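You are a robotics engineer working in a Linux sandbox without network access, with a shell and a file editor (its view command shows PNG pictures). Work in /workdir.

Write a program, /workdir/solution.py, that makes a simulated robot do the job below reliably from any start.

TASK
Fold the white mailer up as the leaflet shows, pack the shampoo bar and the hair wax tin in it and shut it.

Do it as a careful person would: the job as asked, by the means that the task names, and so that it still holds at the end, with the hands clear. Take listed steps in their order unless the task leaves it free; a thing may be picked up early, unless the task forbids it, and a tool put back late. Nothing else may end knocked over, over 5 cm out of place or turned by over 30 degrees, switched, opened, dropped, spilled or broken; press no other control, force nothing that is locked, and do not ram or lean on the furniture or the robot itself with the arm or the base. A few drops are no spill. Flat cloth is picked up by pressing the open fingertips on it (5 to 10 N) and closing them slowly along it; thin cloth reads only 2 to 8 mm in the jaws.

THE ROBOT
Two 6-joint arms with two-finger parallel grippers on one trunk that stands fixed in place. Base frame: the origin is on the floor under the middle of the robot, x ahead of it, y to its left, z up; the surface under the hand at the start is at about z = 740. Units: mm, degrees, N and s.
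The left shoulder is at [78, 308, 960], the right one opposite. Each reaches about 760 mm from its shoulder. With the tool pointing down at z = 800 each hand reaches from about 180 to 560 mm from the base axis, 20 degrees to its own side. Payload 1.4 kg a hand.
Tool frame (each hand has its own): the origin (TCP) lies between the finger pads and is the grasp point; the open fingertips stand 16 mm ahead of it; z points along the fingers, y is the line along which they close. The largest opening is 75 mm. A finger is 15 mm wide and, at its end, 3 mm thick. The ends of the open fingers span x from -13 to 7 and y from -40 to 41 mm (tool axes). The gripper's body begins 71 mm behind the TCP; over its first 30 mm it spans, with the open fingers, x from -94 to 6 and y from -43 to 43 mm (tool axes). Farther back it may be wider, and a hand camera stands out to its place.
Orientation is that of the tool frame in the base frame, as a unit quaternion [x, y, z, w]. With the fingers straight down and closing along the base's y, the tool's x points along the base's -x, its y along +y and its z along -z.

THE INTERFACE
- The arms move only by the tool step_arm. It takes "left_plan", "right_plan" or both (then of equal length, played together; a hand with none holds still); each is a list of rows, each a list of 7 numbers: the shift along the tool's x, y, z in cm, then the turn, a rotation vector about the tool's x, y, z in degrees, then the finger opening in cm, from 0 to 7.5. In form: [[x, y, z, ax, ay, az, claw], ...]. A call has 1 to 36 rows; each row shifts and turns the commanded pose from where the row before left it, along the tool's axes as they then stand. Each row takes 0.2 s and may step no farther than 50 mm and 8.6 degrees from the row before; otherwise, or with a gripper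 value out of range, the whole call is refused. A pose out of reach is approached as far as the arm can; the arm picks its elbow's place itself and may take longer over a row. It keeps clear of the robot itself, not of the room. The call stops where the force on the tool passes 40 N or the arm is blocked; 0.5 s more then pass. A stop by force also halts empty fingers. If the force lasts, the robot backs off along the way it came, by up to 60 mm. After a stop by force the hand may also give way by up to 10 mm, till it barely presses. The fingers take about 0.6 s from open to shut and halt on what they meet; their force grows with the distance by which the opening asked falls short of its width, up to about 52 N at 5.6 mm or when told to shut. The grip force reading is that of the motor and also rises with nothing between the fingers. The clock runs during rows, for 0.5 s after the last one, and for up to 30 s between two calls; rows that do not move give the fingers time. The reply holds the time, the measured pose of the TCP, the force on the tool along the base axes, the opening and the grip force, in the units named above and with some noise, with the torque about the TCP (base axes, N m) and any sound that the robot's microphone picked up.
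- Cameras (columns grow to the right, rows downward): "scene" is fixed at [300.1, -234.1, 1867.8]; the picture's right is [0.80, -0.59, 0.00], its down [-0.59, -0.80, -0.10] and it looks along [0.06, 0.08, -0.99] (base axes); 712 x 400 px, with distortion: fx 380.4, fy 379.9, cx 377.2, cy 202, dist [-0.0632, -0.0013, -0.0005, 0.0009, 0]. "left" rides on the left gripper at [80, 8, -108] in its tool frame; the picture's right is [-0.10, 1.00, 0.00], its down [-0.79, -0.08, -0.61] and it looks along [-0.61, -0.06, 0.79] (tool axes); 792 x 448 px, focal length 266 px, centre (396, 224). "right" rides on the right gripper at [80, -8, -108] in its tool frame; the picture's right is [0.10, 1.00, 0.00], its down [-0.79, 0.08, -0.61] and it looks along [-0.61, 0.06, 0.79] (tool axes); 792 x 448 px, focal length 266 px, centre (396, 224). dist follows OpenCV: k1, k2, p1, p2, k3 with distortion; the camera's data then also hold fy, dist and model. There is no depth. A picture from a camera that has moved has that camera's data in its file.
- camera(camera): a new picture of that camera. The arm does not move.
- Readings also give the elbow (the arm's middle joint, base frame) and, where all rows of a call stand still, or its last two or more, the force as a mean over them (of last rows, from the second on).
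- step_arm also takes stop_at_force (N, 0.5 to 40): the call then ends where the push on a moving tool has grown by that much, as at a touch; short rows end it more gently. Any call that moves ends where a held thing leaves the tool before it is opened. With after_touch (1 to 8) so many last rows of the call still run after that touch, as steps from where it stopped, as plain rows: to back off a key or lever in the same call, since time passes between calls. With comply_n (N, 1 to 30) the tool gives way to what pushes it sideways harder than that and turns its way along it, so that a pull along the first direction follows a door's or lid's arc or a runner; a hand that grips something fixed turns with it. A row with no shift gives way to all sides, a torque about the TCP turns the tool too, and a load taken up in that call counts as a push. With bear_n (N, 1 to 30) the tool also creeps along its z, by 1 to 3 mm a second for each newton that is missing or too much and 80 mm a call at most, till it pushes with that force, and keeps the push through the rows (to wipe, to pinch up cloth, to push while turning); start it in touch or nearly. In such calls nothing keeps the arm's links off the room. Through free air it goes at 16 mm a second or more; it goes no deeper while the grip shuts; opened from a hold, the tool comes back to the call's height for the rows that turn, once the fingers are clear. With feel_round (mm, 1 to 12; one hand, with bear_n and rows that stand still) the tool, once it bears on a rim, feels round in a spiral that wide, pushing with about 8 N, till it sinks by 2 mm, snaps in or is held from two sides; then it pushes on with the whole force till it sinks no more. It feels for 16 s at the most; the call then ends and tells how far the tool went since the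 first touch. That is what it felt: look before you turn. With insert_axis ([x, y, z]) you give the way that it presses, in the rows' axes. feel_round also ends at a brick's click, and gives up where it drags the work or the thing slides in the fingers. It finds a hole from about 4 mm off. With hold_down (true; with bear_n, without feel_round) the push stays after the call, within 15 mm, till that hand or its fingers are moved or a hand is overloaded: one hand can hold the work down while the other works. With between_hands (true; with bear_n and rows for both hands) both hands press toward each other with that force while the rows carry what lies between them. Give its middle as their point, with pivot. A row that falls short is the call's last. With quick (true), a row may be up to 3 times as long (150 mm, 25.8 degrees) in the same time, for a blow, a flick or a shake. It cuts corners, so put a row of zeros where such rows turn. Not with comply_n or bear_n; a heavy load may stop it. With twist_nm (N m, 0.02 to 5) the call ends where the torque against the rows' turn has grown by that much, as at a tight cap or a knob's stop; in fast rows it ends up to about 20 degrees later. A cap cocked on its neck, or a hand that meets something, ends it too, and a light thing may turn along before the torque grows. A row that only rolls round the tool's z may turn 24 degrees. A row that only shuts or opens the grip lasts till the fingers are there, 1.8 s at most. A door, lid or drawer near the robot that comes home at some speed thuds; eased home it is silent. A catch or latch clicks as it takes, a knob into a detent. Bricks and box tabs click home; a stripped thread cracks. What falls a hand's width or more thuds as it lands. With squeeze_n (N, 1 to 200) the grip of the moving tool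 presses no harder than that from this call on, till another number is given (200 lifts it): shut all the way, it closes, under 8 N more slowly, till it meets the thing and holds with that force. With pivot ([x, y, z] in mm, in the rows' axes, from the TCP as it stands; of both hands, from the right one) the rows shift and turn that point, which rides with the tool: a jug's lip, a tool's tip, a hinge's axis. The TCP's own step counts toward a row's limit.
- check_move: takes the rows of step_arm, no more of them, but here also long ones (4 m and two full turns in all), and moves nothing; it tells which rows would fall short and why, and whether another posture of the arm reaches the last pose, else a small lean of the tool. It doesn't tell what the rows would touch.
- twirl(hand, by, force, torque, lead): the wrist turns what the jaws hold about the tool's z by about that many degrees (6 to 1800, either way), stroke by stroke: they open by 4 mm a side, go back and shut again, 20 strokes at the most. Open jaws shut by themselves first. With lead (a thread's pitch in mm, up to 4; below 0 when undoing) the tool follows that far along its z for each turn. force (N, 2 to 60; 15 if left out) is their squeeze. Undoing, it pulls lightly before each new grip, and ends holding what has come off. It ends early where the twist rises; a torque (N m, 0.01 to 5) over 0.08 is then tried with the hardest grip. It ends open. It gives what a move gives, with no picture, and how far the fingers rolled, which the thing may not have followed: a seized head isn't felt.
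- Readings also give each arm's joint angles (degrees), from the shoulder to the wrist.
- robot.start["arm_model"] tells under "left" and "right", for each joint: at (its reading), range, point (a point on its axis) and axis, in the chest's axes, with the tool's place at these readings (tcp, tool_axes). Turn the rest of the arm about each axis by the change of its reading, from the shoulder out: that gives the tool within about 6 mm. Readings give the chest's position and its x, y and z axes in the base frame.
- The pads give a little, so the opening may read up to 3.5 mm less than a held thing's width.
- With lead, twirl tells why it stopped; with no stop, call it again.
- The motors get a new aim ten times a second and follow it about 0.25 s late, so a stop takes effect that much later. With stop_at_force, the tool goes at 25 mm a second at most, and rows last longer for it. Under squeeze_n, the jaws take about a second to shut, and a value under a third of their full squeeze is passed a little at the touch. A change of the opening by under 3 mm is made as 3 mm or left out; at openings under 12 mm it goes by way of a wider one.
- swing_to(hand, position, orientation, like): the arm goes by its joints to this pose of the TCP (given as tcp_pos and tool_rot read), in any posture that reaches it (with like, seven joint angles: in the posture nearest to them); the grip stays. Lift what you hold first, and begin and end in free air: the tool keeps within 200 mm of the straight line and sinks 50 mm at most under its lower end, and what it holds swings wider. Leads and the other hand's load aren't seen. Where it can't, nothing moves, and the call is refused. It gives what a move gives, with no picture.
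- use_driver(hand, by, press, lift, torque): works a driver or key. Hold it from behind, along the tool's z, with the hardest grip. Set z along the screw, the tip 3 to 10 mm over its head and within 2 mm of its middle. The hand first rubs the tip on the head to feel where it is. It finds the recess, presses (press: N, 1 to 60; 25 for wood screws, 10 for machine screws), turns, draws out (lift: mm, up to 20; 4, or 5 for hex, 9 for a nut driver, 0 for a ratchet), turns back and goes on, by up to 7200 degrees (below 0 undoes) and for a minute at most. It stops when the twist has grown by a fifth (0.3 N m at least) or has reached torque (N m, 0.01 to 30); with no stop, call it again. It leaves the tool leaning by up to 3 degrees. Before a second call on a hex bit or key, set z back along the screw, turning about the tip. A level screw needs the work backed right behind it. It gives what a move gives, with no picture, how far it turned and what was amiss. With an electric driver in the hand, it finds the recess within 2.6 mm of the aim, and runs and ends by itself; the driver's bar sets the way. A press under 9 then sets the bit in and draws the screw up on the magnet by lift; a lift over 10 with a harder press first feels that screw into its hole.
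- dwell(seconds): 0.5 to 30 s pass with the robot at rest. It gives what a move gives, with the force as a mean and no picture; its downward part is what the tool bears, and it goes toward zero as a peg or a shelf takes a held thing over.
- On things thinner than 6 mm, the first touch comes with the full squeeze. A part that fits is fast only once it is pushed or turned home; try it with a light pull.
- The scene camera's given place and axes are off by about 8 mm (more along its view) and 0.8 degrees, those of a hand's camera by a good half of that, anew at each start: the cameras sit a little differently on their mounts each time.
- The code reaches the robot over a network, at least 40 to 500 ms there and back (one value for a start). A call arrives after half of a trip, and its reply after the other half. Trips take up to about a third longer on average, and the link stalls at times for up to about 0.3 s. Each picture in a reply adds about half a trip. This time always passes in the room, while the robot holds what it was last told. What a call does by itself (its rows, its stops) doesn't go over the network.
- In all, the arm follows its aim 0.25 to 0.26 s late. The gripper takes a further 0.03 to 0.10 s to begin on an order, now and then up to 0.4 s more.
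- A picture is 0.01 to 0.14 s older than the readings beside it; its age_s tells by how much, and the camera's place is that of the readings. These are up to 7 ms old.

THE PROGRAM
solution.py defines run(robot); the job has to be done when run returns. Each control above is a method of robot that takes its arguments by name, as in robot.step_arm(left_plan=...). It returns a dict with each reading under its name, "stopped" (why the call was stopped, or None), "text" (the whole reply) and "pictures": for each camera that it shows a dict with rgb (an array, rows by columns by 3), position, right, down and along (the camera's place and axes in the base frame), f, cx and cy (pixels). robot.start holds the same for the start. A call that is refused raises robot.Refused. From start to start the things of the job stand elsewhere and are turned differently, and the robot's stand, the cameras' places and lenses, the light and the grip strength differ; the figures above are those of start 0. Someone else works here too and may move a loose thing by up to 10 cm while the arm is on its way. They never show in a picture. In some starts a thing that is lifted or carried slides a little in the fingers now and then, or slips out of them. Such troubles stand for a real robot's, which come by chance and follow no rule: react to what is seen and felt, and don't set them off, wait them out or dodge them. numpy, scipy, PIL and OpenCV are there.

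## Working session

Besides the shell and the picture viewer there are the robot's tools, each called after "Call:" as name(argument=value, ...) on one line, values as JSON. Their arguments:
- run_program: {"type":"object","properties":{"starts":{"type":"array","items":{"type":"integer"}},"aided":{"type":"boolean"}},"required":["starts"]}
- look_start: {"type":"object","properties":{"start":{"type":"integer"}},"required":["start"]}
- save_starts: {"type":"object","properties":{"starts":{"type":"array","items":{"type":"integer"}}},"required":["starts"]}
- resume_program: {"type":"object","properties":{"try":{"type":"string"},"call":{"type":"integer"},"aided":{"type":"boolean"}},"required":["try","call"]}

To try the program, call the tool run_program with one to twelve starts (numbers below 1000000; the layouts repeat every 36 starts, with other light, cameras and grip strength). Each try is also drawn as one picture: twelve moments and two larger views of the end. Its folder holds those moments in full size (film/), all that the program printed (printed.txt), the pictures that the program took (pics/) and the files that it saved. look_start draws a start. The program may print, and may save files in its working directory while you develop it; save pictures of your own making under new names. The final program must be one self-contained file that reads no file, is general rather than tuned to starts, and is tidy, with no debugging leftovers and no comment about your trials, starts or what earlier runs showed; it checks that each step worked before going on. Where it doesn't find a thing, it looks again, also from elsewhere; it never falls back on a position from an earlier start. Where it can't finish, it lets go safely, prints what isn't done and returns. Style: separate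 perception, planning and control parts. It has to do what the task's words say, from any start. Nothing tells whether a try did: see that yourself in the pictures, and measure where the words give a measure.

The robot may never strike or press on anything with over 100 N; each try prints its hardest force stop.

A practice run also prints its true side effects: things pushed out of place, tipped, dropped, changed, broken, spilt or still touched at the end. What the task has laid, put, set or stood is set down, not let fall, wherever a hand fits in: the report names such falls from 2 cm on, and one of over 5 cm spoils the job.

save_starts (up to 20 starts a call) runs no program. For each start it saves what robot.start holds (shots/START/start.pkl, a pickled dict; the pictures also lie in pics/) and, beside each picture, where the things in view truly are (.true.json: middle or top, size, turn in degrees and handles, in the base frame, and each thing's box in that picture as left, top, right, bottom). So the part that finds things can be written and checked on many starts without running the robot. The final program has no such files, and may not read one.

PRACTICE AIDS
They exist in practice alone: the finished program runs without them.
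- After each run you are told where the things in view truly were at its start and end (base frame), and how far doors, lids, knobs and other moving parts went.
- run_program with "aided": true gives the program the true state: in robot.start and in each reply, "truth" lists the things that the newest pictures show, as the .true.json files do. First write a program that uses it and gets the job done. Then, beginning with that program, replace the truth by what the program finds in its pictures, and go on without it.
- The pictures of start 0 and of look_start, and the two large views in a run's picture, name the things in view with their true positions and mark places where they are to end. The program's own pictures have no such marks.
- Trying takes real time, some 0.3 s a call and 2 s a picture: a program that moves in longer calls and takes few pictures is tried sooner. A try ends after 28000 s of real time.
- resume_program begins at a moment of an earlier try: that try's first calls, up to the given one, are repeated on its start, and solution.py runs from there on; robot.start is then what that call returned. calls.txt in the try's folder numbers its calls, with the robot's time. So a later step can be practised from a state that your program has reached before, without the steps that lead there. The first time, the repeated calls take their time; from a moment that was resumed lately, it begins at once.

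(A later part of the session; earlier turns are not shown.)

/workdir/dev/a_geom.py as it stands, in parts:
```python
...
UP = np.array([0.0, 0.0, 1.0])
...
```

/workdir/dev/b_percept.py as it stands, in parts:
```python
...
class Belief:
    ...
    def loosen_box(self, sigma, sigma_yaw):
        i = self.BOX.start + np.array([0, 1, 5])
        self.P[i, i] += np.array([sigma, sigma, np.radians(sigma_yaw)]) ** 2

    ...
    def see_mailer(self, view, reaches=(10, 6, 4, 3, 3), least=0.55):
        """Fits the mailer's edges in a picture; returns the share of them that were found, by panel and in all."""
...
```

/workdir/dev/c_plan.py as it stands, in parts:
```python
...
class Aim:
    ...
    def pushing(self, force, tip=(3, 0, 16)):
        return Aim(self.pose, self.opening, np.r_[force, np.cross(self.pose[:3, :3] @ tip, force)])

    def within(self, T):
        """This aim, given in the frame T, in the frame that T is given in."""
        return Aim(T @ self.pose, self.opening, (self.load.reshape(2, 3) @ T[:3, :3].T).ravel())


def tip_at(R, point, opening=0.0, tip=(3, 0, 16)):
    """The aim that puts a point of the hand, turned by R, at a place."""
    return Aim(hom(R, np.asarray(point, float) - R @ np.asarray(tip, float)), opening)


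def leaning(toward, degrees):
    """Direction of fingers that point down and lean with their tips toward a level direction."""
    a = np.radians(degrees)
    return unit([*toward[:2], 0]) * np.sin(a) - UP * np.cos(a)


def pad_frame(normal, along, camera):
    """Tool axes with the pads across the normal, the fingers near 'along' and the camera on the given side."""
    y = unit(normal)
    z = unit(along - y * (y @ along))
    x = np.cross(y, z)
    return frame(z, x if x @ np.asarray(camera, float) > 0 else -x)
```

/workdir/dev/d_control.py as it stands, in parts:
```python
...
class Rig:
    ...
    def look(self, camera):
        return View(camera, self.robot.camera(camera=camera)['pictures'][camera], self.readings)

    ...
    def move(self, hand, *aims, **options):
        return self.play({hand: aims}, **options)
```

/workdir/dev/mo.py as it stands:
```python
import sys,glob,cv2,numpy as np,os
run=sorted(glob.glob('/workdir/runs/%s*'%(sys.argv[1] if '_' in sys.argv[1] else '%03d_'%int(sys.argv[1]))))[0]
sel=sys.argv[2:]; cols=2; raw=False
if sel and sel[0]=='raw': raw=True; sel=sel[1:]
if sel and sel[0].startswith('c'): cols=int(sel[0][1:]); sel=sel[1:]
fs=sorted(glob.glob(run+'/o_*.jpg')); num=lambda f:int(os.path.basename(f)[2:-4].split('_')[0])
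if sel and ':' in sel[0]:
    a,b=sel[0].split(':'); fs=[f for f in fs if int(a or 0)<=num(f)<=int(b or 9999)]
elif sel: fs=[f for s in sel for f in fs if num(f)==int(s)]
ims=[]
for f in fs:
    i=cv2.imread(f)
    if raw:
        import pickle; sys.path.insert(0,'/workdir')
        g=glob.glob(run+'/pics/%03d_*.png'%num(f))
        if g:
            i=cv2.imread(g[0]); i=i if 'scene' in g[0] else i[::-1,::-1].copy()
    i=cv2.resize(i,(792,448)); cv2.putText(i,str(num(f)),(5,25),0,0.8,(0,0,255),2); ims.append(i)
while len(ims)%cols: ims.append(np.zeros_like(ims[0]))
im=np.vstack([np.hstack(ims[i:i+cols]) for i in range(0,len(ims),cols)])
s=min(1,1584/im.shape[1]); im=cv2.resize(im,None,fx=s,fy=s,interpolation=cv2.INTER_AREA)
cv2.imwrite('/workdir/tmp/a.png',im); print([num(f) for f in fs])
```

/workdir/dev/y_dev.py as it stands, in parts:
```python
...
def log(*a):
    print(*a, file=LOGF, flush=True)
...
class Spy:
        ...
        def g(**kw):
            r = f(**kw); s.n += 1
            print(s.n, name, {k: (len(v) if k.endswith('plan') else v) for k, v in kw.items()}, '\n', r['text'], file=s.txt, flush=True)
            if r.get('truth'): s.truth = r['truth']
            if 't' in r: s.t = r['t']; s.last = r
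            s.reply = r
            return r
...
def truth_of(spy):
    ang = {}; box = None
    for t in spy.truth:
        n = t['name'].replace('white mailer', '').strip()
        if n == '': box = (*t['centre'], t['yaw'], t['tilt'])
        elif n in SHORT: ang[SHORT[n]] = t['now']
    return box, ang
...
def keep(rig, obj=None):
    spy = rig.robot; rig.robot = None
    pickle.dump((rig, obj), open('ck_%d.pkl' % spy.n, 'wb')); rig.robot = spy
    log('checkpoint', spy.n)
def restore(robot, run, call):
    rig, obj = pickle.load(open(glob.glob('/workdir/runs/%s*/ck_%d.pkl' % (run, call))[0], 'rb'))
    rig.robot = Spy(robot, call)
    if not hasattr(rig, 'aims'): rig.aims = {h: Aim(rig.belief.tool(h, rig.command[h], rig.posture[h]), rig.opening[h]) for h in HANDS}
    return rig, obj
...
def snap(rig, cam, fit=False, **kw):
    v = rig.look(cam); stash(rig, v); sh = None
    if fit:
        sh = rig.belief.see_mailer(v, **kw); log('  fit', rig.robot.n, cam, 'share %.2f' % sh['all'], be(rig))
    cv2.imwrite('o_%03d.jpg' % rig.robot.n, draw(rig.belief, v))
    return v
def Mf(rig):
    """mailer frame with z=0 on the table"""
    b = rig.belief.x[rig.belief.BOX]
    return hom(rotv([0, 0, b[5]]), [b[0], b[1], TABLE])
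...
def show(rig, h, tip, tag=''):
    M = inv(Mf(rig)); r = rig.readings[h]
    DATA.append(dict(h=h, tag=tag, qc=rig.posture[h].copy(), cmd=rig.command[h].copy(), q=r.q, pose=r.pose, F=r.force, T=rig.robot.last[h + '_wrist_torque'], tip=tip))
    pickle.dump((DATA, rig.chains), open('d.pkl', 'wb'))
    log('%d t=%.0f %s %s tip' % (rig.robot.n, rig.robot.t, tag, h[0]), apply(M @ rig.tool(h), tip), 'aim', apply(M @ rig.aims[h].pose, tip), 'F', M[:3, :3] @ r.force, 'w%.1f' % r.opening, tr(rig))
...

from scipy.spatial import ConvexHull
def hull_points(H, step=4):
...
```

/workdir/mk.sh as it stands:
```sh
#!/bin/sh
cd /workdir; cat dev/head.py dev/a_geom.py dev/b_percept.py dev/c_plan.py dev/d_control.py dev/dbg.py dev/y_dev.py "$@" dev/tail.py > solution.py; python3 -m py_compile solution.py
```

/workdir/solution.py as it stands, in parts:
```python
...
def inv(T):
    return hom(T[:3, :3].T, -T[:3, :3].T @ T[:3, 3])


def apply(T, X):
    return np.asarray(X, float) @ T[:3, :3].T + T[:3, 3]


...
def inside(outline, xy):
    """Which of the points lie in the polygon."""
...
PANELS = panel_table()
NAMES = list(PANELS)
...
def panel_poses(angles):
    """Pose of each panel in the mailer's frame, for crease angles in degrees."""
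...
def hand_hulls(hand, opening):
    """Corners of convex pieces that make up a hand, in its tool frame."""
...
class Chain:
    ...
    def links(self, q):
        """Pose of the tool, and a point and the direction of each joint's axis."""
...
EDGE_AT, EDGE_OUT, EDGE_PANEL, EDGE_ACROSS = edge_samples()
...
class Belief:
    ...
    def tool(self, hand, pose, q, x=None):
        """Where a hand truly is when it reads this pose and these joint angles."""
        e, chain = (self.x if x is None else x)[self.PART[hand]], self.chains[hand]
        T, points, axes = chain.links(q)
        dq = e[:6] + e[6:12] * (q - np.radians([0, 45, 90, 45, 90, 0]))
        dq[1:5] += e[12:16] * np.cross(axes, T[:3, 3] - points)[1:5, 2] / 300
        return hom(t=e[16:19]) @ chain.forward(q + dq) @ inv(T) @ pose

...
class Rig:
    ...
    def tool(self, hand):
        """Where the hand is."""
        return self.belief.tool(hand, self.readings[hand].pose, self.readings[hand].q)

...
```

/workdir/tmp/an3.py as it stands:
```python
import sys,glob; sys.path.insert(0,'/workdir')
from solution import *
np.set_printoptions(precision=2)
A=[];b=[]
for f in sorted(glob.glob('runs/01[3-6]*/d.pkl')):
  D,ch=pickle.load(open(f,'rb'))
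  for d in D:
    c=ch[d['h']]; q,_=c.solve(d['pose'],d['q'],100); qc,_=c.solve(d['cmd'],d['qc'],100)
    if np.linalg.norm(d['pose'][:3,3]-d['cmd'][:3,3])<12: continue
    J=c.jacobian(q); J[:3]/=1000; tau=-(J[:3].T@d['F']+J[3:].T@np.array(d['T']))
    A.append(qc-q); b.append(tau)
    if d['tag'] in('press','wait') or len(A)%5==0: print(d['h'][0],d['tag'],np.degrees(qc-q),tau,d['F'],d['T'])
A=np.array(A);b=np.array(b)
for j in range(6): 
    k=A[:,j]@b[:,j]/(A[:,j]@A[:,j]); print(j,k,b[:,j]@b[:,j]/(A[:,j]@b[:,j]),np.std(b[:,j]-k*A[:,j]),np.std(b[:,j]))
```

View /workdir/tmp/a.png

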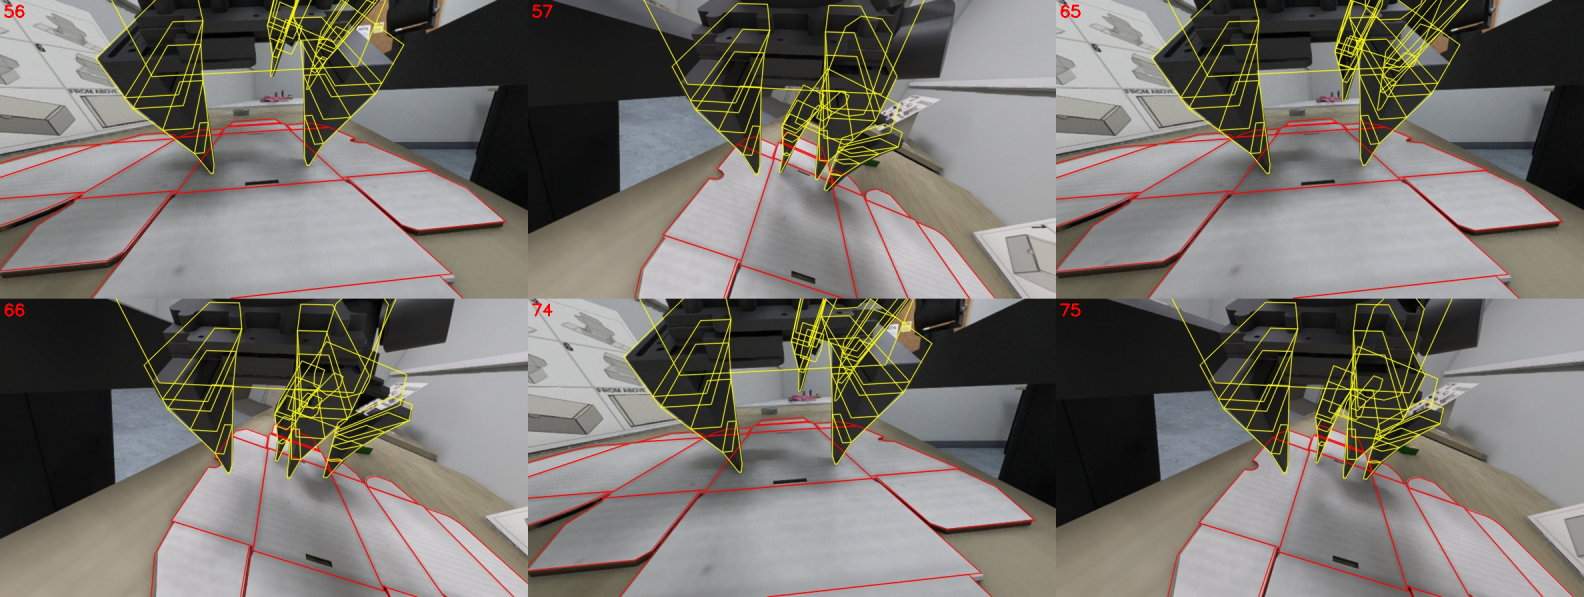

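```bash
cd /workdir && sed -i "s/01\[3-6\]/01[78]/; s/if d\['tag'\] in.*: print/print/" tmp/an3.py && python3 tmp/an3.py; grep -A16 "^47 step" runs/018*/texts.txt | grep right
```

```text
l press [-0.4   3.46  2.12  4.59  3.2  -1.1 ] [0.08 4.87 2.4  0.54 0.55 0.1 ] [-1.7  1.6 16.5] [-0.01, -0.26, -0.07]
r touch [-0.06  1.51 -0.1   1.03 -0.25 -0.  ] [ 0.42  1.53  1.47  0.6  -0.18  0.15] [2.  0.4 4. ] [-0.06, 0.08, 0.06]
r push [-0.46  1.2  -1.19 -1.67  0.17 -0.7 ] [-0.48  0.17 -0.46 -0.33  0.22 -0.1 ] [-2.2 -0.6  1.8] [-0.07, 0.05, -0.01]
r push [-0.76  0.58 -1.8  -5.    2.06 -1.29] [-0.63 -1.19 -2.22 -1.11  0.39 -0.27] [-4.3 -2.6 -0.9] [0.09, 0.06, -0.02]
r push [-0.72  0.28 -1.93 -5.74  1.99 -1.36] [-0.66 -2.02 -2.41 -1.11  0.42 -0.22] [-3.5 -1.7 -4.1] [0.11, 0.05, 0.04]
r push [-0.74  0.02 -1.98 -6.25  1.82 -1.3 ] [-1.05 -1.64 -1.73 -0.8   0.54 -0.23] [-3.6  0.2 -3.6] [0.01, 0.04, -0.02]
r arc5 [-0.37  0.63 -0.99 -2.18 -0.02 -0.6 ] [-0.42 -1.33 -0.86 -0.41  0.23 -0.2 ] [-0.8  1.2 -3.6] [-0.07, 0.11, -0.1]
0 54.52902236469017 70.55159507228866 0.27337713266870317 0.45643600523408795
1 59.752198196535176 120.12618310805767 1.1836617052333476 2.2698307157146207
2 59.328693020109405 70.3275412652522 0.6328939268844292 1.7113705361751874
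3 9.711135870877166 10.776329878799238 0.23871895090648096 0.6604475754323065
4 11.655543749778012 13.591954824918353 0.13789042527929987 0.23348469479739647
5 8.06461985373489 14.299159614039686 0.12480000939788378 0.15630925921721942
47 step_arm {'right_plan': 7} 
right_tcp_pos: [280.0, -15.6, 762.5]
right_tool_rot: [0.783, -0.566, -0.091, -0.242]
right_force: [-4.3, -2.6, -0.9]
right_wrist_torque: [0.09, 0.06, -0.02]
right_gripper_width: 45.9
right_grasp_force: 2.1
right_joint angles: [52.8, 24.3, 0.0, 136.0, -8.5, 79.2, -52.8]
```

```bash
cd /workdir && cat > dev/e5.py <<'EOF'
def run(robot):
    rig, _ = restore(robot, '017', 44)
    X, Y = np.eye(3)[:2]
    for lead, side, w, push in [(6, 25, 60, 3), (6, 25, 60, 5), (6, 4, 60, 3), (6, 4, 60, 5), (20, 4, 45, 3), (20, 4, 45, 5), (12, 4, 0, 4), (35, 4, 45, 4)]:
        log('--- lead, side, w, push', lead, side, w, push)
        M = Mf(rig); a = np.radians(lead)
        R = pad_frame(Y * np.cos(a) + UP * np.sin(a), leaning(-X, side), X); tp = (7, -w / 2 * np.sign(R[1, 1]), 16)
        A = lambda y, z, f=(0, 0, 0), R=R: tip_at(R, [35, y, z], w, tp).pushing(np.array(f, float), tp).within(M)
        rig.move('right', A(-122, 30), A(-117, 12))
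        rig.belief.loosen_box(2, 1); v = rig.look('right'); rig.belief.see_mailer(v); M = Mf(rig)
        rig.move('right', A(-116, 4), A(-116, 0), A(-116, 0, (0, 0, -4)), step=3); show(rig, 'right', tp, 'touch')
        rig.move('right', A(-112, 0, (0, push + 2, -4)), A(-112, 0, (0, push + 1, -2)), step=4); show(rig, 'right', tp, 'push')
        snap(rig, 'right')
        for z in (0, 4, 9):
            rig.move('right', A(-112, z, (0, push, z * 0.15)), step=2); show(rig, 'right', tp, 'lift')
        rig.move('right', A(-125, 10), A(-122, 25), step=6); show(rig, 'right', tp, 'off')
        if truth_of(rig.robot)[1].get('front', 0) > 0.5:
            rig.move('right', A(-100, 25), A(-100, 3, (0, 0, -6)), A(-100, 25), step=8); show(rig, 'right', tp, 'flat')
    keep(rig)
EOF
./mk.sh dev/e5.py
```

```text
(no output)
```

Call:
resume_program(try="017_start23", call=44, aided=true)

```text
start 23: the program ran to its end; ended at 186 s after 72 calls; force stops 2, the hardest at 41 N; side effects: none; picture: runs/019_start23/film.png
truly, at the start (base frame, mm): white mailer middle [356.0, 61.0, 741.0], turned -75.0 degrees; shampoo bar middle [451.0, 364.0, 750.0], turned 131.0 degrees; white mailer inside top [360.0, 62.0, 743.0], turned -75.0 degrees; hair wax tin middle [496.0, -317.0, 749.0], turned 152.0 degrees; white mailer left inner wall middle [311.0, 236.0, 741.0], turned to -0.0 degrees (shut 90.0, open 0.0); white mailer left wall top middle [319.0, 204.0, 741.0], turned to -0.0 degrees (shut 90.0, open 0.0); white mailer right inner wall middle [402.0, -114.0, 741.0], turned to -0.0 degrees (shut 90.0, open 0.0); white mailer left outer wall middle [328.0, 171.0, 741.0], turned to -0.0 degrees (shut 90.0, open 0.0)
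truly, at the end (base frame, mm): white mailer middle [380.0, 93.0, 742.0], turned -70.0 degrees; shampoo bar middle [451.0, 364.0, 750.0], turned 131.0 degrees; white mailer inside top [384.0, 95.0, 743.0], turned -70.0 degrees; hair wax tin middle [496.0, -317.0, 749.0], turned 152.0 degrees; white mailer left outer wall middle [341.0, 201.0, 742.0], turned to 0.0 degrees (shut 90.0, open 0.0); white mailer front wall middle [304.0, 65.0, 742.0], turned to 0.0 degrees (shut 90.0, open 0.0); white mailer left front ear middle [269.0, 162.0, 742.0], turned to 0.0 degrees (shut 90.0, open 0.0); white mailer right front ear middle [340.0, -30.0, 742.0], turned to 0.0 degrees (shut 90.0, open 0.0); white mailer left wall top middle [330.0, 232.0, 742.0], turned to -0.0 degrees (shut 90.0, open 0.0); white mailer left back ear middle [421.0, 217.0, 742.0], turned to 0.0 degrees (shut 90.0, open 0.0); white mailer back wall middle [457.0, 122.0, 742.0], turned to 0.0 degrees (shut 90.0, open 0.0); white mailer left inner wall middle [318.0, 263.0, 742.0], turned to -0.0 degrees (shut 90.0, open 0.0); white mailer right outer wall middle [419.0, -14.0, 742.0], turned to 0.1 degrees (shut 90.0, open 0.0); white mailer left lid wing middle [501.0, 238.0, 742.0], turned to 0.0 degrees (shut 90.0, open 0.0); white mailer right back ear middle [491.0, 25.0, 742.0], turned to 0.0 degrees (shut 90.0, open 0.0); white mailer right wall top middle [431.0, -45.0, 742.0], turned to -0.0 degrees (shut 90.0, open 0.0)
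truly, parts that move: white mailer left inner wall turns from 90 (shut) to 0 (open) degrees: -0 at the start, -0 to -0 on the way, -0 at the end; white mailer left wall top turns from 90 (shut) to 0 (open) degrees: -0 at the start, -0 to -0 on the way, -0 at the end; white mailer right inner wall turns from 90 (shut) to 0 (open) degrees: -0 at the start, -0 to -0 on the way, 0 at the end; white mailer left outer wall turns from 90 (shut) to 0 (open) degrees: -0 at the start, -0 to -0 on the way, 0 at the end; white mailer front wall turns from 90 (shut) to 0 (open) degrees: 0 at the start, 0 to 0 on the way, 0 at the end; white mailer right front ear turns from 90 (shut) to 0 (open) degrees: -0 at the start, -0 to -0 on the way, 0 at the end; white mailer left front ear turns from 90 (shut) to 0 (open) degrees: 0 at the start, 0 to 0 on the way, 0 at the end; white mailer left back ear turns from 90 (shut) to 0 (open) degrees: 0 at the start, 0 to 0 on the way, 0 at the end
```

```bash
cd /workdir && cat runs/019*/log.txt | sed 's/aim \[[^]]*\]//; s/, 741.0//; s/ t=[0-9]*//' | grep -v " flat r"
```

```text
--- lead, side, w, push 6 25 60 3
47 touch r tip [  32.8 -117.3   19.1]  F [  8.7 -10.5  15.1] w59.8 T[356.0, 61.0, -75.0, 0] 
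48 push r tip [ 32.4 -88.6  17.2]  F [ 1.4 -1.1  0.9] w60.5 T[357.0, 62.0, -75.0, 0] 
50 lift r tip [ 30.4 -87.5  17.4]  F [ 4.8 -4.6  5.4] w60.5 T[357.0, 62.0, -75.0, 0] 
51 lift r tip [ 30.6 -87.8  17.8]  F [ 4.  -3.1  2.8] w60.5 T[357.0, 62.0, -75.0, 0] 
52 lift r tip [ 31.1 -88.9  19.3]  F [-0.7  1.  -2.1] w60.5 T[357.0, 62.0, -75.0, 0] 
53 off r tip [  41.4 -123.7   23.4]  F [ 0.6 -0.5 -0.6] w60.5 T[357.0, 62.0, -75.0, 0] 
--- lead, side, w, push 6 25 60 5
56 touch r tip [  36.6 -119.5   17.5]  F [ 10.9 -10.8  15.9] w59.8 T[357.0, 62.0, -75.0, 0] 
57 push r tip [ 30.8 -66.6  16.7]  F [ 1.8 -1.9  1.4] w60.5 T[359.0, 64.0, -75.0, 0] 
59 lift r tip [ 31.2 -70.7  16.3]  F [ 1.5 -3.2 -0.7] w60.5 T[359.0, 64.0, -75.0, 0] 
60 lift r tip [ 30.6 -71.8  17.8]  F [-1.6  1.  -3.8] w60.5 T[359.0, 64.0, -75.0, 0] 
61 lift r tip [ 27.7 -72.6  23.7]  F [-0.  -0.5 -2.4] w60.5 T[359.0, 64.0, -75.0, 0] 
62 off r tip [  41.9 -123.9   24.9]  F [ 1.5  0.  -2. ] w60.5 T[359.0, 64.0, -75.0, 0] 
--- lead, side, w, push 6 4 60 3
65 touch r tip [  70.7 -132.2   63.5]  F [0.6 1.2 1.2] w60.5 T[360.0, 63.0, 742.0, -75.0, 0] 
66 push r tip [  65.4 -108.6   57.1]  F [-0.4  1.1  1. ] w60.5 T[371.0, 79.0, -72.0, 0] 
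68 lift r tip [ 46.9 -89.8  46.5]  F [ 16.8 -17.4  24.7] w59.8 T[377.0, 90.0, -71.0, 0] 
69 lift r tip [ 47.  -89.8  46.9]  F [ 14.6 -13.8  22.4] w59.8 T[377.0, 90.0, -71.0, 0] 
70 lift r tip [ 46.9 -89.8  47.2]  F [ 14.1 -12.3  19.4] w59.8 T[377.0, 90.0, -71.0, 0] 
71 off r tip [ 42.5 -94.3  44.4]  F [ 7.9 -3.  10.5] w60.5 T[377.0, 90.0, -71.0, 0] 
--- lead, side, w, push 6 4 60 5
74 touch r tip [ 43.6 -96.8  40.8]  F [ 15.8 -12.4  28. ] w60.1 T[377.0, 91.0, -71.0, 0] 
75 push r tip [ 43.7 -80.1  43.2]  F [ 16.7 -17.2  23.5] w59.8 T[380.0, 96.0, -70.0, 0] 
77 lift r tip [ 43.6 -80.2  43.2]  F [ 19.4 -17.4  22.3] w59.8 T[380.0, 96.0, -70.0, 0] 
78 lift r tip [ 43.6 -80.1  43.5]  F [ 14.5 -15.8  20.2] w59.8 T[380.0, 96.0, -70.0, 0] 
79 lift r tip [ 43.9 -80.1  44.3]  F [ 14.2 -14.1  15.5] w59.8 T[380.0, 96.0, -70.0, 0] 
80 off r tip [ 38.  -92.5  41.6]  F [ 8.7 -3.  11.6] w60.5 T[380.0, 96.0, -70.0, 0] 
--- lead, side, w, push 20 4 45 3
83 touch r tip [  25.9 -115.1    2.1]  F [ 2.2 -4.3 11.3] w45.0 T[380.0, 93.0, 742.0, -70.0, 0] 
84 push r tip [  26.  -113.2    3.1]  F [-0.5 -5.3  7. ] w45.3 T[380.0, 93.0, 742.0, -70.0, 0] 
86 lift r tip [  26.  -113.5    3.1]  F [-2.2 -4.6  6.7] w45.3 T[380.0, 93.0, 742.0, -70.0, 0] 
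87 lift r tip [  26.  -113.4    3.2]  F [ 0.2 -4.8  4.3] w45.3 T[380.0, 93.0, 742.0, -70.0, 0] 
88 lift r tip [ 18.7 -93.2   9.8]  F [-5.4  3.  -2.4] w45.0 T[380.0, 93.0, 742.0, -70.0, 0] 
89 off r tip [  29.6 -120.3   14.8]  F [ 2.8 -1.1 -1.7] w45.0 T[380.0, 93.0, 742.0, -70.0, 0] 
--- lead, side, w, push 20 4 45 5
92 touch r tip [  28.3 -116.4    2.5]  F [ 1.  -1.8 11.8] w45.0 T[380.0, 93.0, 742.0, -70.0, 0] 
93 push r tip [ 20.1 -86.6   6.9]  F [ 5.7 -4.9  3.3] w45.0 T[380.0, 93.0, 742.0, -70.0, 0] 
95 lift r tip [ 17.6 -82.7   6.7]  F [ 2.1 -3.7  1.4] w45.0 T[380.0, 93.0, 742.0, -70.0, 0] 
96 lift r tip [ 17.4 -82.    9.4]  F [-4.7  4.3 -3. ] w45.0 T[380.0, 93.0, 742.0, -70.0, 0] 
97 lift r tip [ 17.2 -80.2  14.5]  F [-0.8  0.1 -1.8] w45.0 T[380.0, 93.0, 742.0, -70.0, 0] 
98 off r tip [  29.6 -120.6   14.2]  F [-0.   0.2 -2.4] w45.0 T[380.0, 93.0, 742.0, -70.0, 0] 
--- lead, side, w, push 12 4 0 4
101 touch r tip [  26.9 -116.4    1.8]  F [ 2.4 -4.5 10.4] w0.0 T[380.0, 93.0, 742.0, -70.0, 0] 
102 push r tip [  27.1 -114.2    2.4]  F [ 1.4 -8.1  7.5] w0.0 T[380.0, 93.0, 742.0, -70.0, 0] 
104 lift r tip [ 20.8 -95.1   5.5]  F [ 3.4 -4.3  2.7] w0.0 T[380.0, 93.0, 742.0, -70.0, 0] 
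105 lift r tip [ 15.9 -86.    9.5]  F [ 1.9 -1.2  1.1] w0.0 T[380.0, 93.0, 742.0, -70.0, 0] 
106 lift r tip [ 16.1 -84.4  12. ]  F [-2.9  3.1 -4.4] w0.0 T[380.0, 93.0, 742.0, -70.0, 0] 
107 off r tip [  28.7 -118.7   15.4]  F [-0.2  0.5 -1.8] w0.0 T[380.0, 93.0, 742.0, -70.0, 0] 
--- lead, side, w, push 35 4 45 4
110 touch r tip [  28.7 -131.6   14.1]  F [-1.6  2.1 -1.9] w44.6 T[380.0, 93.0, 742.0, -70.0, 0] 
111 push r tip [ 28.7 -96.   10. ]  F [ 1.1 -0.3  0.7] w44.6 T[380.0, 93.0, 742.0, -70.0, 0] 
113 lift r tip [ 28.1 -96.3  10.7]  F [-3.2  3.8 -3.1] w44.6 T[380.0, 93.0, 742.0, -70.0, 0] 
114 lift r tip [ 28.2 -95.4  15.2]  F [-0.2 -0.3 -2.5] w44.6 T[380.0, 93.0, 742.0, -70.0, 0] 
115 lift r tip [ 26.2 -92.8  23.6]  F [-0.7  1.2 -0.9] w44.6 T[380.0, 93.0, 742.0, -70.0, 0] 
116 off r tip [  29.4 -107.7   17.8]  F [ 0.5  1.2 -0.9] w44.6 T[380.0, 93.0, 742.0, -70.0, 0] 
checkpoint 116
```

```bash
cd /workdir && python3 dev/mo.py 19 c2 49 67; python3 - <<'EOF'
s=open('/workdir/dev/y_dev.py').read()
s=s[:s.index('from scipy.spatial import ConvexHull')]
s+='''from scipy.spatial import ConvexHull, cKDTree
def hull_points(H, step=2.5):
    c = ConvexHull(H); P = []
    for t in H[c.simplices]:
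        n = int(max(np.linalg.norm(t - np.roll(t, 1, 0), axis=1)) / step) + 1
        i, j = np.mgrid[:n + 1, :n + 1]; k = i + j <= n
        P.append(t[0] + np.outer(i[k] / n, t[1] - t[0]) + np.outer(j[k] / n, t[2] - t[0]))
    P = np.vstack(P); return P[np.unique(np.round(P / (step * 0.7)), axis=0, return_index=True)[1]], c.equations
_HC = {}
def hand_model(h, w):
    k = (h, round(w))
    if k not in _HC:
        parts = [hull_points(H) for H in hand_hulls(h, w)]
        P = np.vstack([p for p, _ in parts]); _HC[k] = (P, np.concatenate([[i] * len(p) for i, (p, _) in enumerate(parts)]), cKDTree(P), [e for _, e in parts])
    return _HC[k]
PARTS = ['f%d' % i for i in range(5)] * 2 + ['body', 'wrist', 'stalk', 'cam']
def hand_dist(h, T, w, X):
    P, part, tree, EQ = hand_model(h, w)
    Y = apply(inv(T), X); d, j = tree.query(Y)
    near = np.nonzero(d < 25)[0]
    if len(near):
        ins = np.min([(Y[near] @ E[:, :3].T + E[:, 3]).max(1) for E in EQ], 0)
        d[near] = np.where(ins < 0, ins, d[near])
    i = d.argmin()
    return d[i], PARTS[part[j[i]]], i
def hands_gap(TL, wl, TR, wr):
    P, part = hand_model('right', wr)[:2]
    d, a, i = hand_dist('left', TL, wl, apply(TR, P[::5]))
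    return '%.0f %s-%s' % (d, a, PARTS[part[::5][i]])
_G = {n: (lambda g: g[inside(PANELS[n][3], g)])(np.mgrid[-214:215:2.5, -113:267:2.5].reshape(2, -1).T) for n in NAMES}
_G = {n: np.vstack([np.c_[g, np.zeros(len(g))], EDGE_AT[EDGE_PANEL == i]]) for i, (n, g) in enumerate(_G.items())}
def box_gaps(h, T, w, angles, limit=12):
    """T in the mailer frame with z=0 on the table"""
    out = []; PP = panel_poses(angles)
    for n in NAMES:
        d, a, i = hand_dist(h, T, w, apply(PP[n], _G[n]) + [0, 0, 1.5])
        if d - 1.5 < limit: out.append('%s:%s %.0f' % (n, a, d - 1.5))
    P, part = hand_model(h, w)[:2]; z = apply(T, P)[:, 2]; k = part >= 10
    if z[k].min() < 25: out.append('table:%s %.0f' % (PARTS[part[k][z[k].argmin()]], z[k].min()))
    return ' | '.join(out)
'''
open('/workdir/dev/y_dev.py','w').write(s)
EOF
./mk.sh dev/e5.py; python3 - <<'EOF'
import sys,glob; sys.path.insert(0,'/workdir')
from solution import *
rig,_=pickle.load(open('runs/017_start23/ck_44.pkl','rb'))
TL=rig.tool('left')
D,ch=pickle.load(open('runs/019_start23/d.pkl','rb'))
for d in D[:8]:
    TR=rig.belief.tool('right',d['pose'],d['q']); print(d['tag'],d['F'],hands_gap(TL,72,TR,60), rig.chains['right'].links(d['q'])[1][2:].round().tolist(), np.degrees(d['q']))
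EOF
```

```text
[49, 67]
touch [ -8.  -11.1  15.1] 4 f4-f3 [[149.0, -193.0, 1196.0], [262.0, -58.0, 1015.0], [302.0, -10.0, 959.0], [276.0, -22.0, 914.0]] [ 50.1  26.8 122.7  10.5  69.1 -53.4]
push [-0.7 -1.6  0.9] -1 body-f3 [[154.0, -189.0, 1192.0], [269.0, -55.0, 1012.0], [312.0, -5.0, 960.0], [289.0, -16.0, 913.0]] [ 49.5  28.4 120.9   7.3  72.7 -54.4]
lift [-3.3 -5.8  5.4] -1 body-f3 [[155.0, -189.0, 1192.0], [269.0, -54.0, 1012.0], [312.0, -4.0, 960.0], [289.0, -14.0, 913.0]] [ 49.6  28.5 120.8   6.8  72.8 -53.5]
lift [-2.  -4.6  2.8] -1 body-f3 [[155.0, -189.0, 1192.0], [269.0, -54.0, 1012.0], [312.0, -4.0, 961.0], [290.0, -14.0, 914.0]] [ 49.6  28.5 120.6   7.2  72.8 -53.5]
lift [ 0.8  0.9 -2.1] -1 body-f4 [[154.0, -189.0, 1192.0], [271.0, -53.0, 1015.0], [313.0, -3.0, 962.0], [290.0, -14.0, 915.0]] [ 49.5  28.4 120.1   8.6  72.6 -53.3]
off [-0.3 -0.7 -0.6] 7 f4-f4 [[144.0, -196.0, 1198.0], [258.0, -56.0, 1022.0], [296.0, -9.0, 964.0], [271.0, -23.0, 920.0]] [ 50.9  25.5 122.6  13.8  72.1 -51.3]
touch [ -7.7 -13.3  15.9] 3 f4-f4 [[151.0, -192.0, 1194.0], [264.0, -57.0, 1014.0], [304.0, -10.0, 957.0], [277.0, -23.0, 913.0]] [ 49.9  27.3 122.2  11.6  69.  -53.5]
push [-1.4 -2.2  1.4] -3 body-f3 [[159.0, -186.0, 1189.0], [275.0, -52.0, 1009.0], [319.0, -0.0, 961.0], [299.0, -10.0, 912.0]] [ 49.1  29.8 119.5   4.1  75.  -54.9]
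```

View /workdir/tmp/a.png

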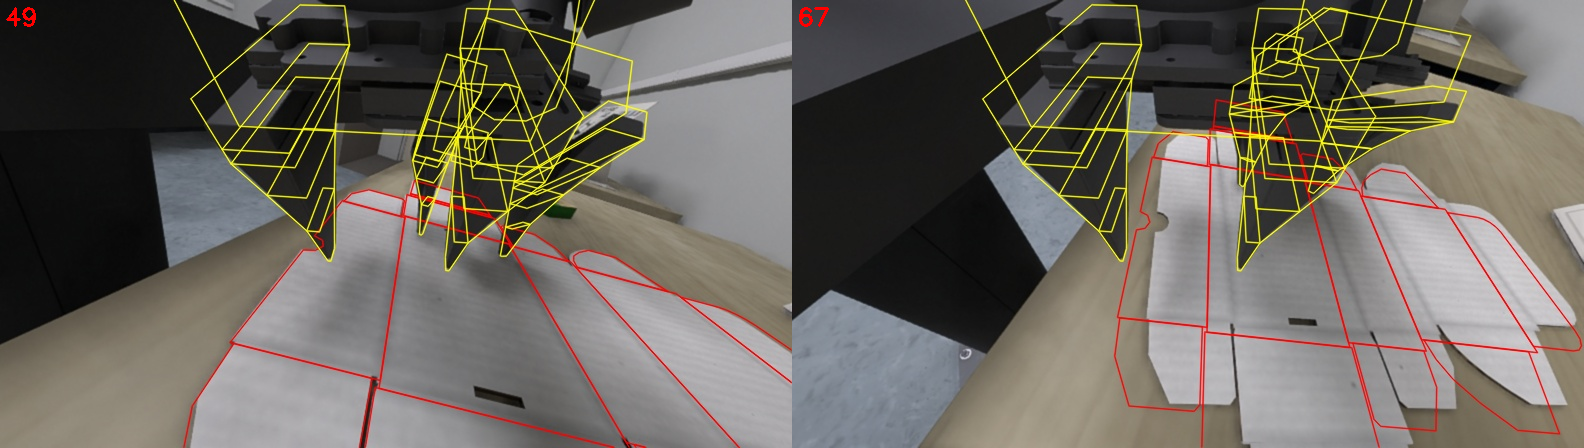

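```bash
cd /workdir; ls; ls dev; wc -l dev/*.py; cat mk.sh; cat dev/a_geom.py
```

```text
__pycache__
dev
mk.sh
pics
runs
shots
solution.py
start0
tmp
a_geom.py
b_percept.py
c_plan.py
d_control.py
dbg.py
e1.py
e2.py
e3.py
e4.py
e5.py
e6.py
fit0.py
head.py
kin.py
lib0.py
mo.py
model.py
mont.py
tail.py
viz.py
y_dev.py
  233 dev/a_geom.py
  334 dev/b_percept.py
   45 dev/c_plan.py
   79 dev/d_control.py
   32 dev/dbg.py
   22 dev/e1.py
   28 dev/e2.py
   27 dev/e3.py
    4 dev/e4.py
   19 dev/e5.py
   16 dev/e6.py
   56 dev/fit0.py
    1 dev/head.py
   47 dev/kin.py
   43 dev/lib0.py
   22 dev/mo.py
  123 dev/model.py
   18 dev/mont.py
    2 dev/tail.py
   18 dev/viz.py
  128 dev/y_dev.py
 1297 total
#!/bin/sh
cd /workdir; cat dev/head.py dev/a_geom.py dev/b_percept.py dev/c_plan.py dev/d_control.py dev/dbg.py dev/y_dev.py "$@" dev/tail.py > solution.py; python3 -m py_compile solution.py
"""Folds a roll-end mailer from its flat blank, packs two things in it and shuts it, with two arms."""
import cv2
import numpy as np
from scipy.spatial.transform import Rotation

HANDS = ('left', 'right')
UP = np.array([0.0, 0.0, 1.0])


# ---------------------------------------------------------------- geometry

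def unit(v):
    v = np.asarray(v, float)
    return v / np.linalg.norm(v)


def rotv(v):
    """Rotation matrix of a rotation vector (radians)."""
    x, y, z = v
    a = np.sqrt(x * x + y * y + z * z)
    if a < 1e-12:
        return np.eye(3)
    K = np.array([[0, -z, y], [z, 0, -x], [-y, x, 0]]) / a
    return np.eye(3) + np.sin(a) * K + (1 - np.cos(a)) * K @ K


def logr(R):
    """Rotation vector (radians) of a rotation matrix."""
    v = np.array([R[2, 1] - R[1, 2], R[0, 2] - R[2, 0], R[1, 0] - R[0, 1]]) / 2
    s, c = np.linalg.norm(v), (np.trace(R) - 1) / 2
    if c < -0.9:
        return Rotation.from_matrix(R).as_rotvec()
    return v * (np.arctan2(s, c) / s if s > 1e-9 else 1.0)


def turn(axis, degrees):
    return rotv(unit(axis) * np.radians(degrees))


def frame(z, x):
    """Axes with z as given and x as near to the given one as can be."""
    z = unit(z)
    x = np.asarray(x, float)
    x = unit(x - z * (x @ z))
    return np.column_stack([x, np.cross(z, x), z])


def hom(R=None, t=None):
    T = np.eye(4)
    if R is not None:
        T[:3, :3] = R
    if t is not None:
        T[:3, 3] = t
    return T


def inv(T):
    return hom(T[:3, :3].T, -T[:3, :3].T @ T[:3, 3])


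def apply(T, X):
    return np.asarray(X, float) @ T[:3, :3].T + T[:3, 3]


def blend(A, B, u):
    """The pose at the fraction u of the way from A to B."""
    return hom(A[:3, :3] @ rotv(u * logr(A[:3, :3].T @ B[:3, :3])), A[:3, 3] + u * (B[:3, 3] - A[:3, 3]))


def apart(A, B):
    """Distance (mm) and angle (degrees) between two poses."""
    return np.linalg.norm(A[:3, 3] - B[:3, 3]), np.degrees(np.linalg.norm(logr(A[:3, :3].T @ B[:3, :3])))


def wrap(degrees):
    return (degrees + 180) % 360 - 180


def inside(outline, xy):
    """Which of the points lie in the polygon."""
    P = np.asarray(outline, float)
    Q = np.roll(P, -1, 0)
    x, y = xy[..., 0, None], xy[..., 1, None]
    dy = np.where(Q[:, 1] == P[:, 1], 1e-9, Q[:, 1] - P[:, 1])
    crossed = ((P[:, 1] > y) != (Q[:, 1] > y)) & (x < P[:, 0] + (y - P[:, 1]) * (Q[:, 0] - P[:, 0]) / dy)
    return crossed.sum(-1) % 2 == 1


# ---------------------------------------------------------------- the mailer
# Its frame: origin in the middle of the floor panel, x to its right, y toward the lid, z up.

CARD = 3.0
TABLE = 740.0


def mirror(points):
    return [(-x, y) for x, y in points][::-1]


def arc(cx, cy, r, first, last, n=5):
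    return [(cx + r * np.cos(a), cy + r * np.sin(a)) for a in np.radians(np.linspace(first, last, n))]


def panel_table():
    """name -> (parent, a point of its crease, direction away from the crease, outline), on the flat blank."""
    tuck = [(67.5, 212)] + arc(50.5, 248.7, 17, 0, 90)
    ear = [(80, 54.8), (124, 54.8), (127.3, 58), (127.3, 95.3), (103, 108.7), (80, 110.5)]
    table = {
        'floor': (None, (0, 0), (0, 1), [(83.2, -51.5), (83.2, 51.5), (-83.2, 51.5), (-83.2, -51.5)]),
        'front': ('floor', (0, -51.5), (0, -1),
                  [(-80, -51.5), (-80, -112)] + arc(0, -112, 9.5, 180, 0) + [(80, -112), (80, -51.5)]),
        'back': ('floor', (0, 51.5), (0, 1), [(80, 51.5), (80, 112.5), (-80, 112.5), (-80, 51.5)]),
        'lid': ('back', (0, 112.5), (0, 1), [(72.1, 112.5), (72.1, 212), (-72.1, 212), (-72.1, 112.5)]),
        'tuck': ('lid', (0, 212), (0, 1), tuck + mirror(tuck)),
    }
    sides = {
        'outer': ('floor', 83.2, [(83.2, -53), (144.3, -53), (144.3, 53), (83.2, 53)]),
        'top': ('outer', 144.3, [(144.3, -49), (151.1, -49), (151.1, 49), (144.3, 49)]),
        'inner': ('top', 151.1, [(151.1, -49), (209.8, -46), (209.8, 46), (151.1, 49)]),
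        'backear': ('back', 80, ear),
        'frontear': ('front', 80, [(x, -y) for x, y in ear][::-1]),
        'wing': ('lid', 72.1, [(72.1, 114.5), (85, 117.8), (97, 124.5), (110, 137.5), (123.5, 156),
                               (123.5, 187.5), (72.1, 204)]),
    }
    for tag, s in (('R', 1), ('L', -1)):
        for name, (parent, x, outline) in sides.items():
            table[name + tag] = (parent + tag if parent in sides else parent, (s * x, 0), (s, 0),
                                 outline if s > 0 else mirror(outline))
    return table


PANELS = panel_table()
NAMES = list(PANELS)
FOLDS = NAMES[1:]


def panel_poses(angles):
    """Pose of each panel in the mailer's frame, for crease angles in degrees."""
    poses = {'floor': np.eye(4)}
    for name in FOLDS:
        parent, point, out, _ = PANELS[name]
        R = turn((out[1], -out[0], 0), angles.get(name, 0))
        c = np.array([*point, 0.0])
        poses[name] = poses[parent] @ hom(R, c - R @ c)
    return poses


def carried_by(name):
    """The panel and all that hang on it."""
    return [name] + [m for child in FOLDS if PANELS[child][0] == name for m in carried_by(child)]


# ---------------------------------------------------------------- the arms

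def slab(x0, x1, y0, y1, z):
    return [(x, y, z) for x in (x0, x1) for y in (y0, y1)]


def hand_hulls(hand, opening):
    """Corners of convex pieces that make up a hand, in its tool frame."""
    cuts = [slab(-1, 7, 0, 1.6, 16), slab(-21, 7, 0, 6, -10), slab(-40, 7, 0, 16, -32),
            slab(-62, 7, 0, 23, -47), slab(-90, 7, 0, 23, -53), slab(-90, 7, 0, 23, -70)]
    hulls = [(np.array(a + b) + [0, opening / 2, 0]) * [1, s, 1] for s in (1, -1) for a, b in zip(cuts, cuts[1:])]
    hulls.append(np.array(slab(-94, 7, -43, 43, -62) + slab(-94, 7, -43, 43, -95)))
    hulls.append(np.array([(x, y, z) for x, y in arc(-44, 0, 33, 0, 315, 8) for z in (-95, -200)]))
    y = 8 if hand == 'left' else -8
    hulls.append(np.array(slab(-15, 80, y - 7, y + 7, -112) + slab(-15, 80, y - 7, y + 7, -128)))
    hulls.append(np.array(slab(72, 104, y - 15, y + 15, -102) + slab(72, 104, y - 15, y + 15, -134)))
    return [h.astype(float) for h in hulls]


def camera_mount(hand):
    s = 1 if hand == 'left' else -1
    return hom(frame([-0.6092, -0.0596 * s, 0.7908], [-0.0974 * s, 0.9952, 0]), [79.8, 7.8 * s, -108.2])


class Chain:
    """Kinematics of one arm; angles in radians, without the joint that does not move."""
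    MOVING = [0, 1, 3, 4, 5, 6]

    def __init__(self, start, hand):
        model = start['arm_model'][hand]
        chest = np.array(start['chest position'], float)
        self.at = np.radians(model['at'])[self.MOVING]
        self.limits = np.radians(model['range'])[self.MOVING]
        self.points = np.array(model['point'])[self.MOVING] + chest
        self.axes = np.array([unit(a) for a in np.array(model['axis'])[self.MOVING]])
        x, _, z = model['tool_axes']
        self.tool = hom(frame(z, x), np.array(model['tcp']) + chest)

    def links(self, q):
        """Pose of the tool, and a point and the direction of each joint's axis."""
        R, t = np.eye(3), np.zeros(3)
        points, axes = np.empty((6, 3)), np.empty((6, 3))
        for i in range(6):
            points[i], axes[i] = R @ self.points[i] + t, R @ self.axes[i]
            R = R @ rotv(self.axes[i] * (q[i] - self.at[i]))
            t = points[i] - R @ self.points[i]
        return hom(R, t) @ self.tool, points, axes

    def forward(self, q):
        return self.links(q)[0]

    def jacobian(self, q):
        T, points, axes = self.links(q)
        return np.vstack([np.cross(axes, T[:3, 3] - points).T, axes.T])

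    def solve(self, goal, q, steps=40):
        """Joint angles for a pose, from a guess, and what is left of the error (mm)."""
        for _ in range(steps):
            T, points, axes = self.links(q)
            e = np.r_[goal[:3, 3] - T[:3, 3], 200 * logr(goal[:3, :3] @ T[:3, :3].T)]
            if e @ e < 0.01:
                break
            J = np.vstack([np.cross(axes, T[:3, 3] - points).T, 200 * axes.T])
            dq = np.linalg.solve(J.T @ J + 25 * np.eye(6), J.T @ e)
            q = np.clip(q + dq * min(1, 0.3 / np.abs(dq).max()), *self.limits.T)
        return q, np.linalg.norm(e)

    def margin(self, q):
        """Degrees that are left to the nearest joint limit."""
        return np.degrees(min((q - self.limits[:, 0]).min(), (self.limits[:, 1] - q).min()))


class Reading:
    """What a reply tells about one arm."""

    def __init__(self, reply, hand):
        self.pose = hom(Rotation.from_quat(reply[hand + '_tool_rot']).as_matrix(), reply[hand + '_tcp_pos'])
        self.q = np.radians(reply[hand + '_joint angles'])[Chain.MOVING]
        self.opening = float(reply[hand + '_gripper_width'])
        self.force = np.array(reply[hand + '_force'], float)
```

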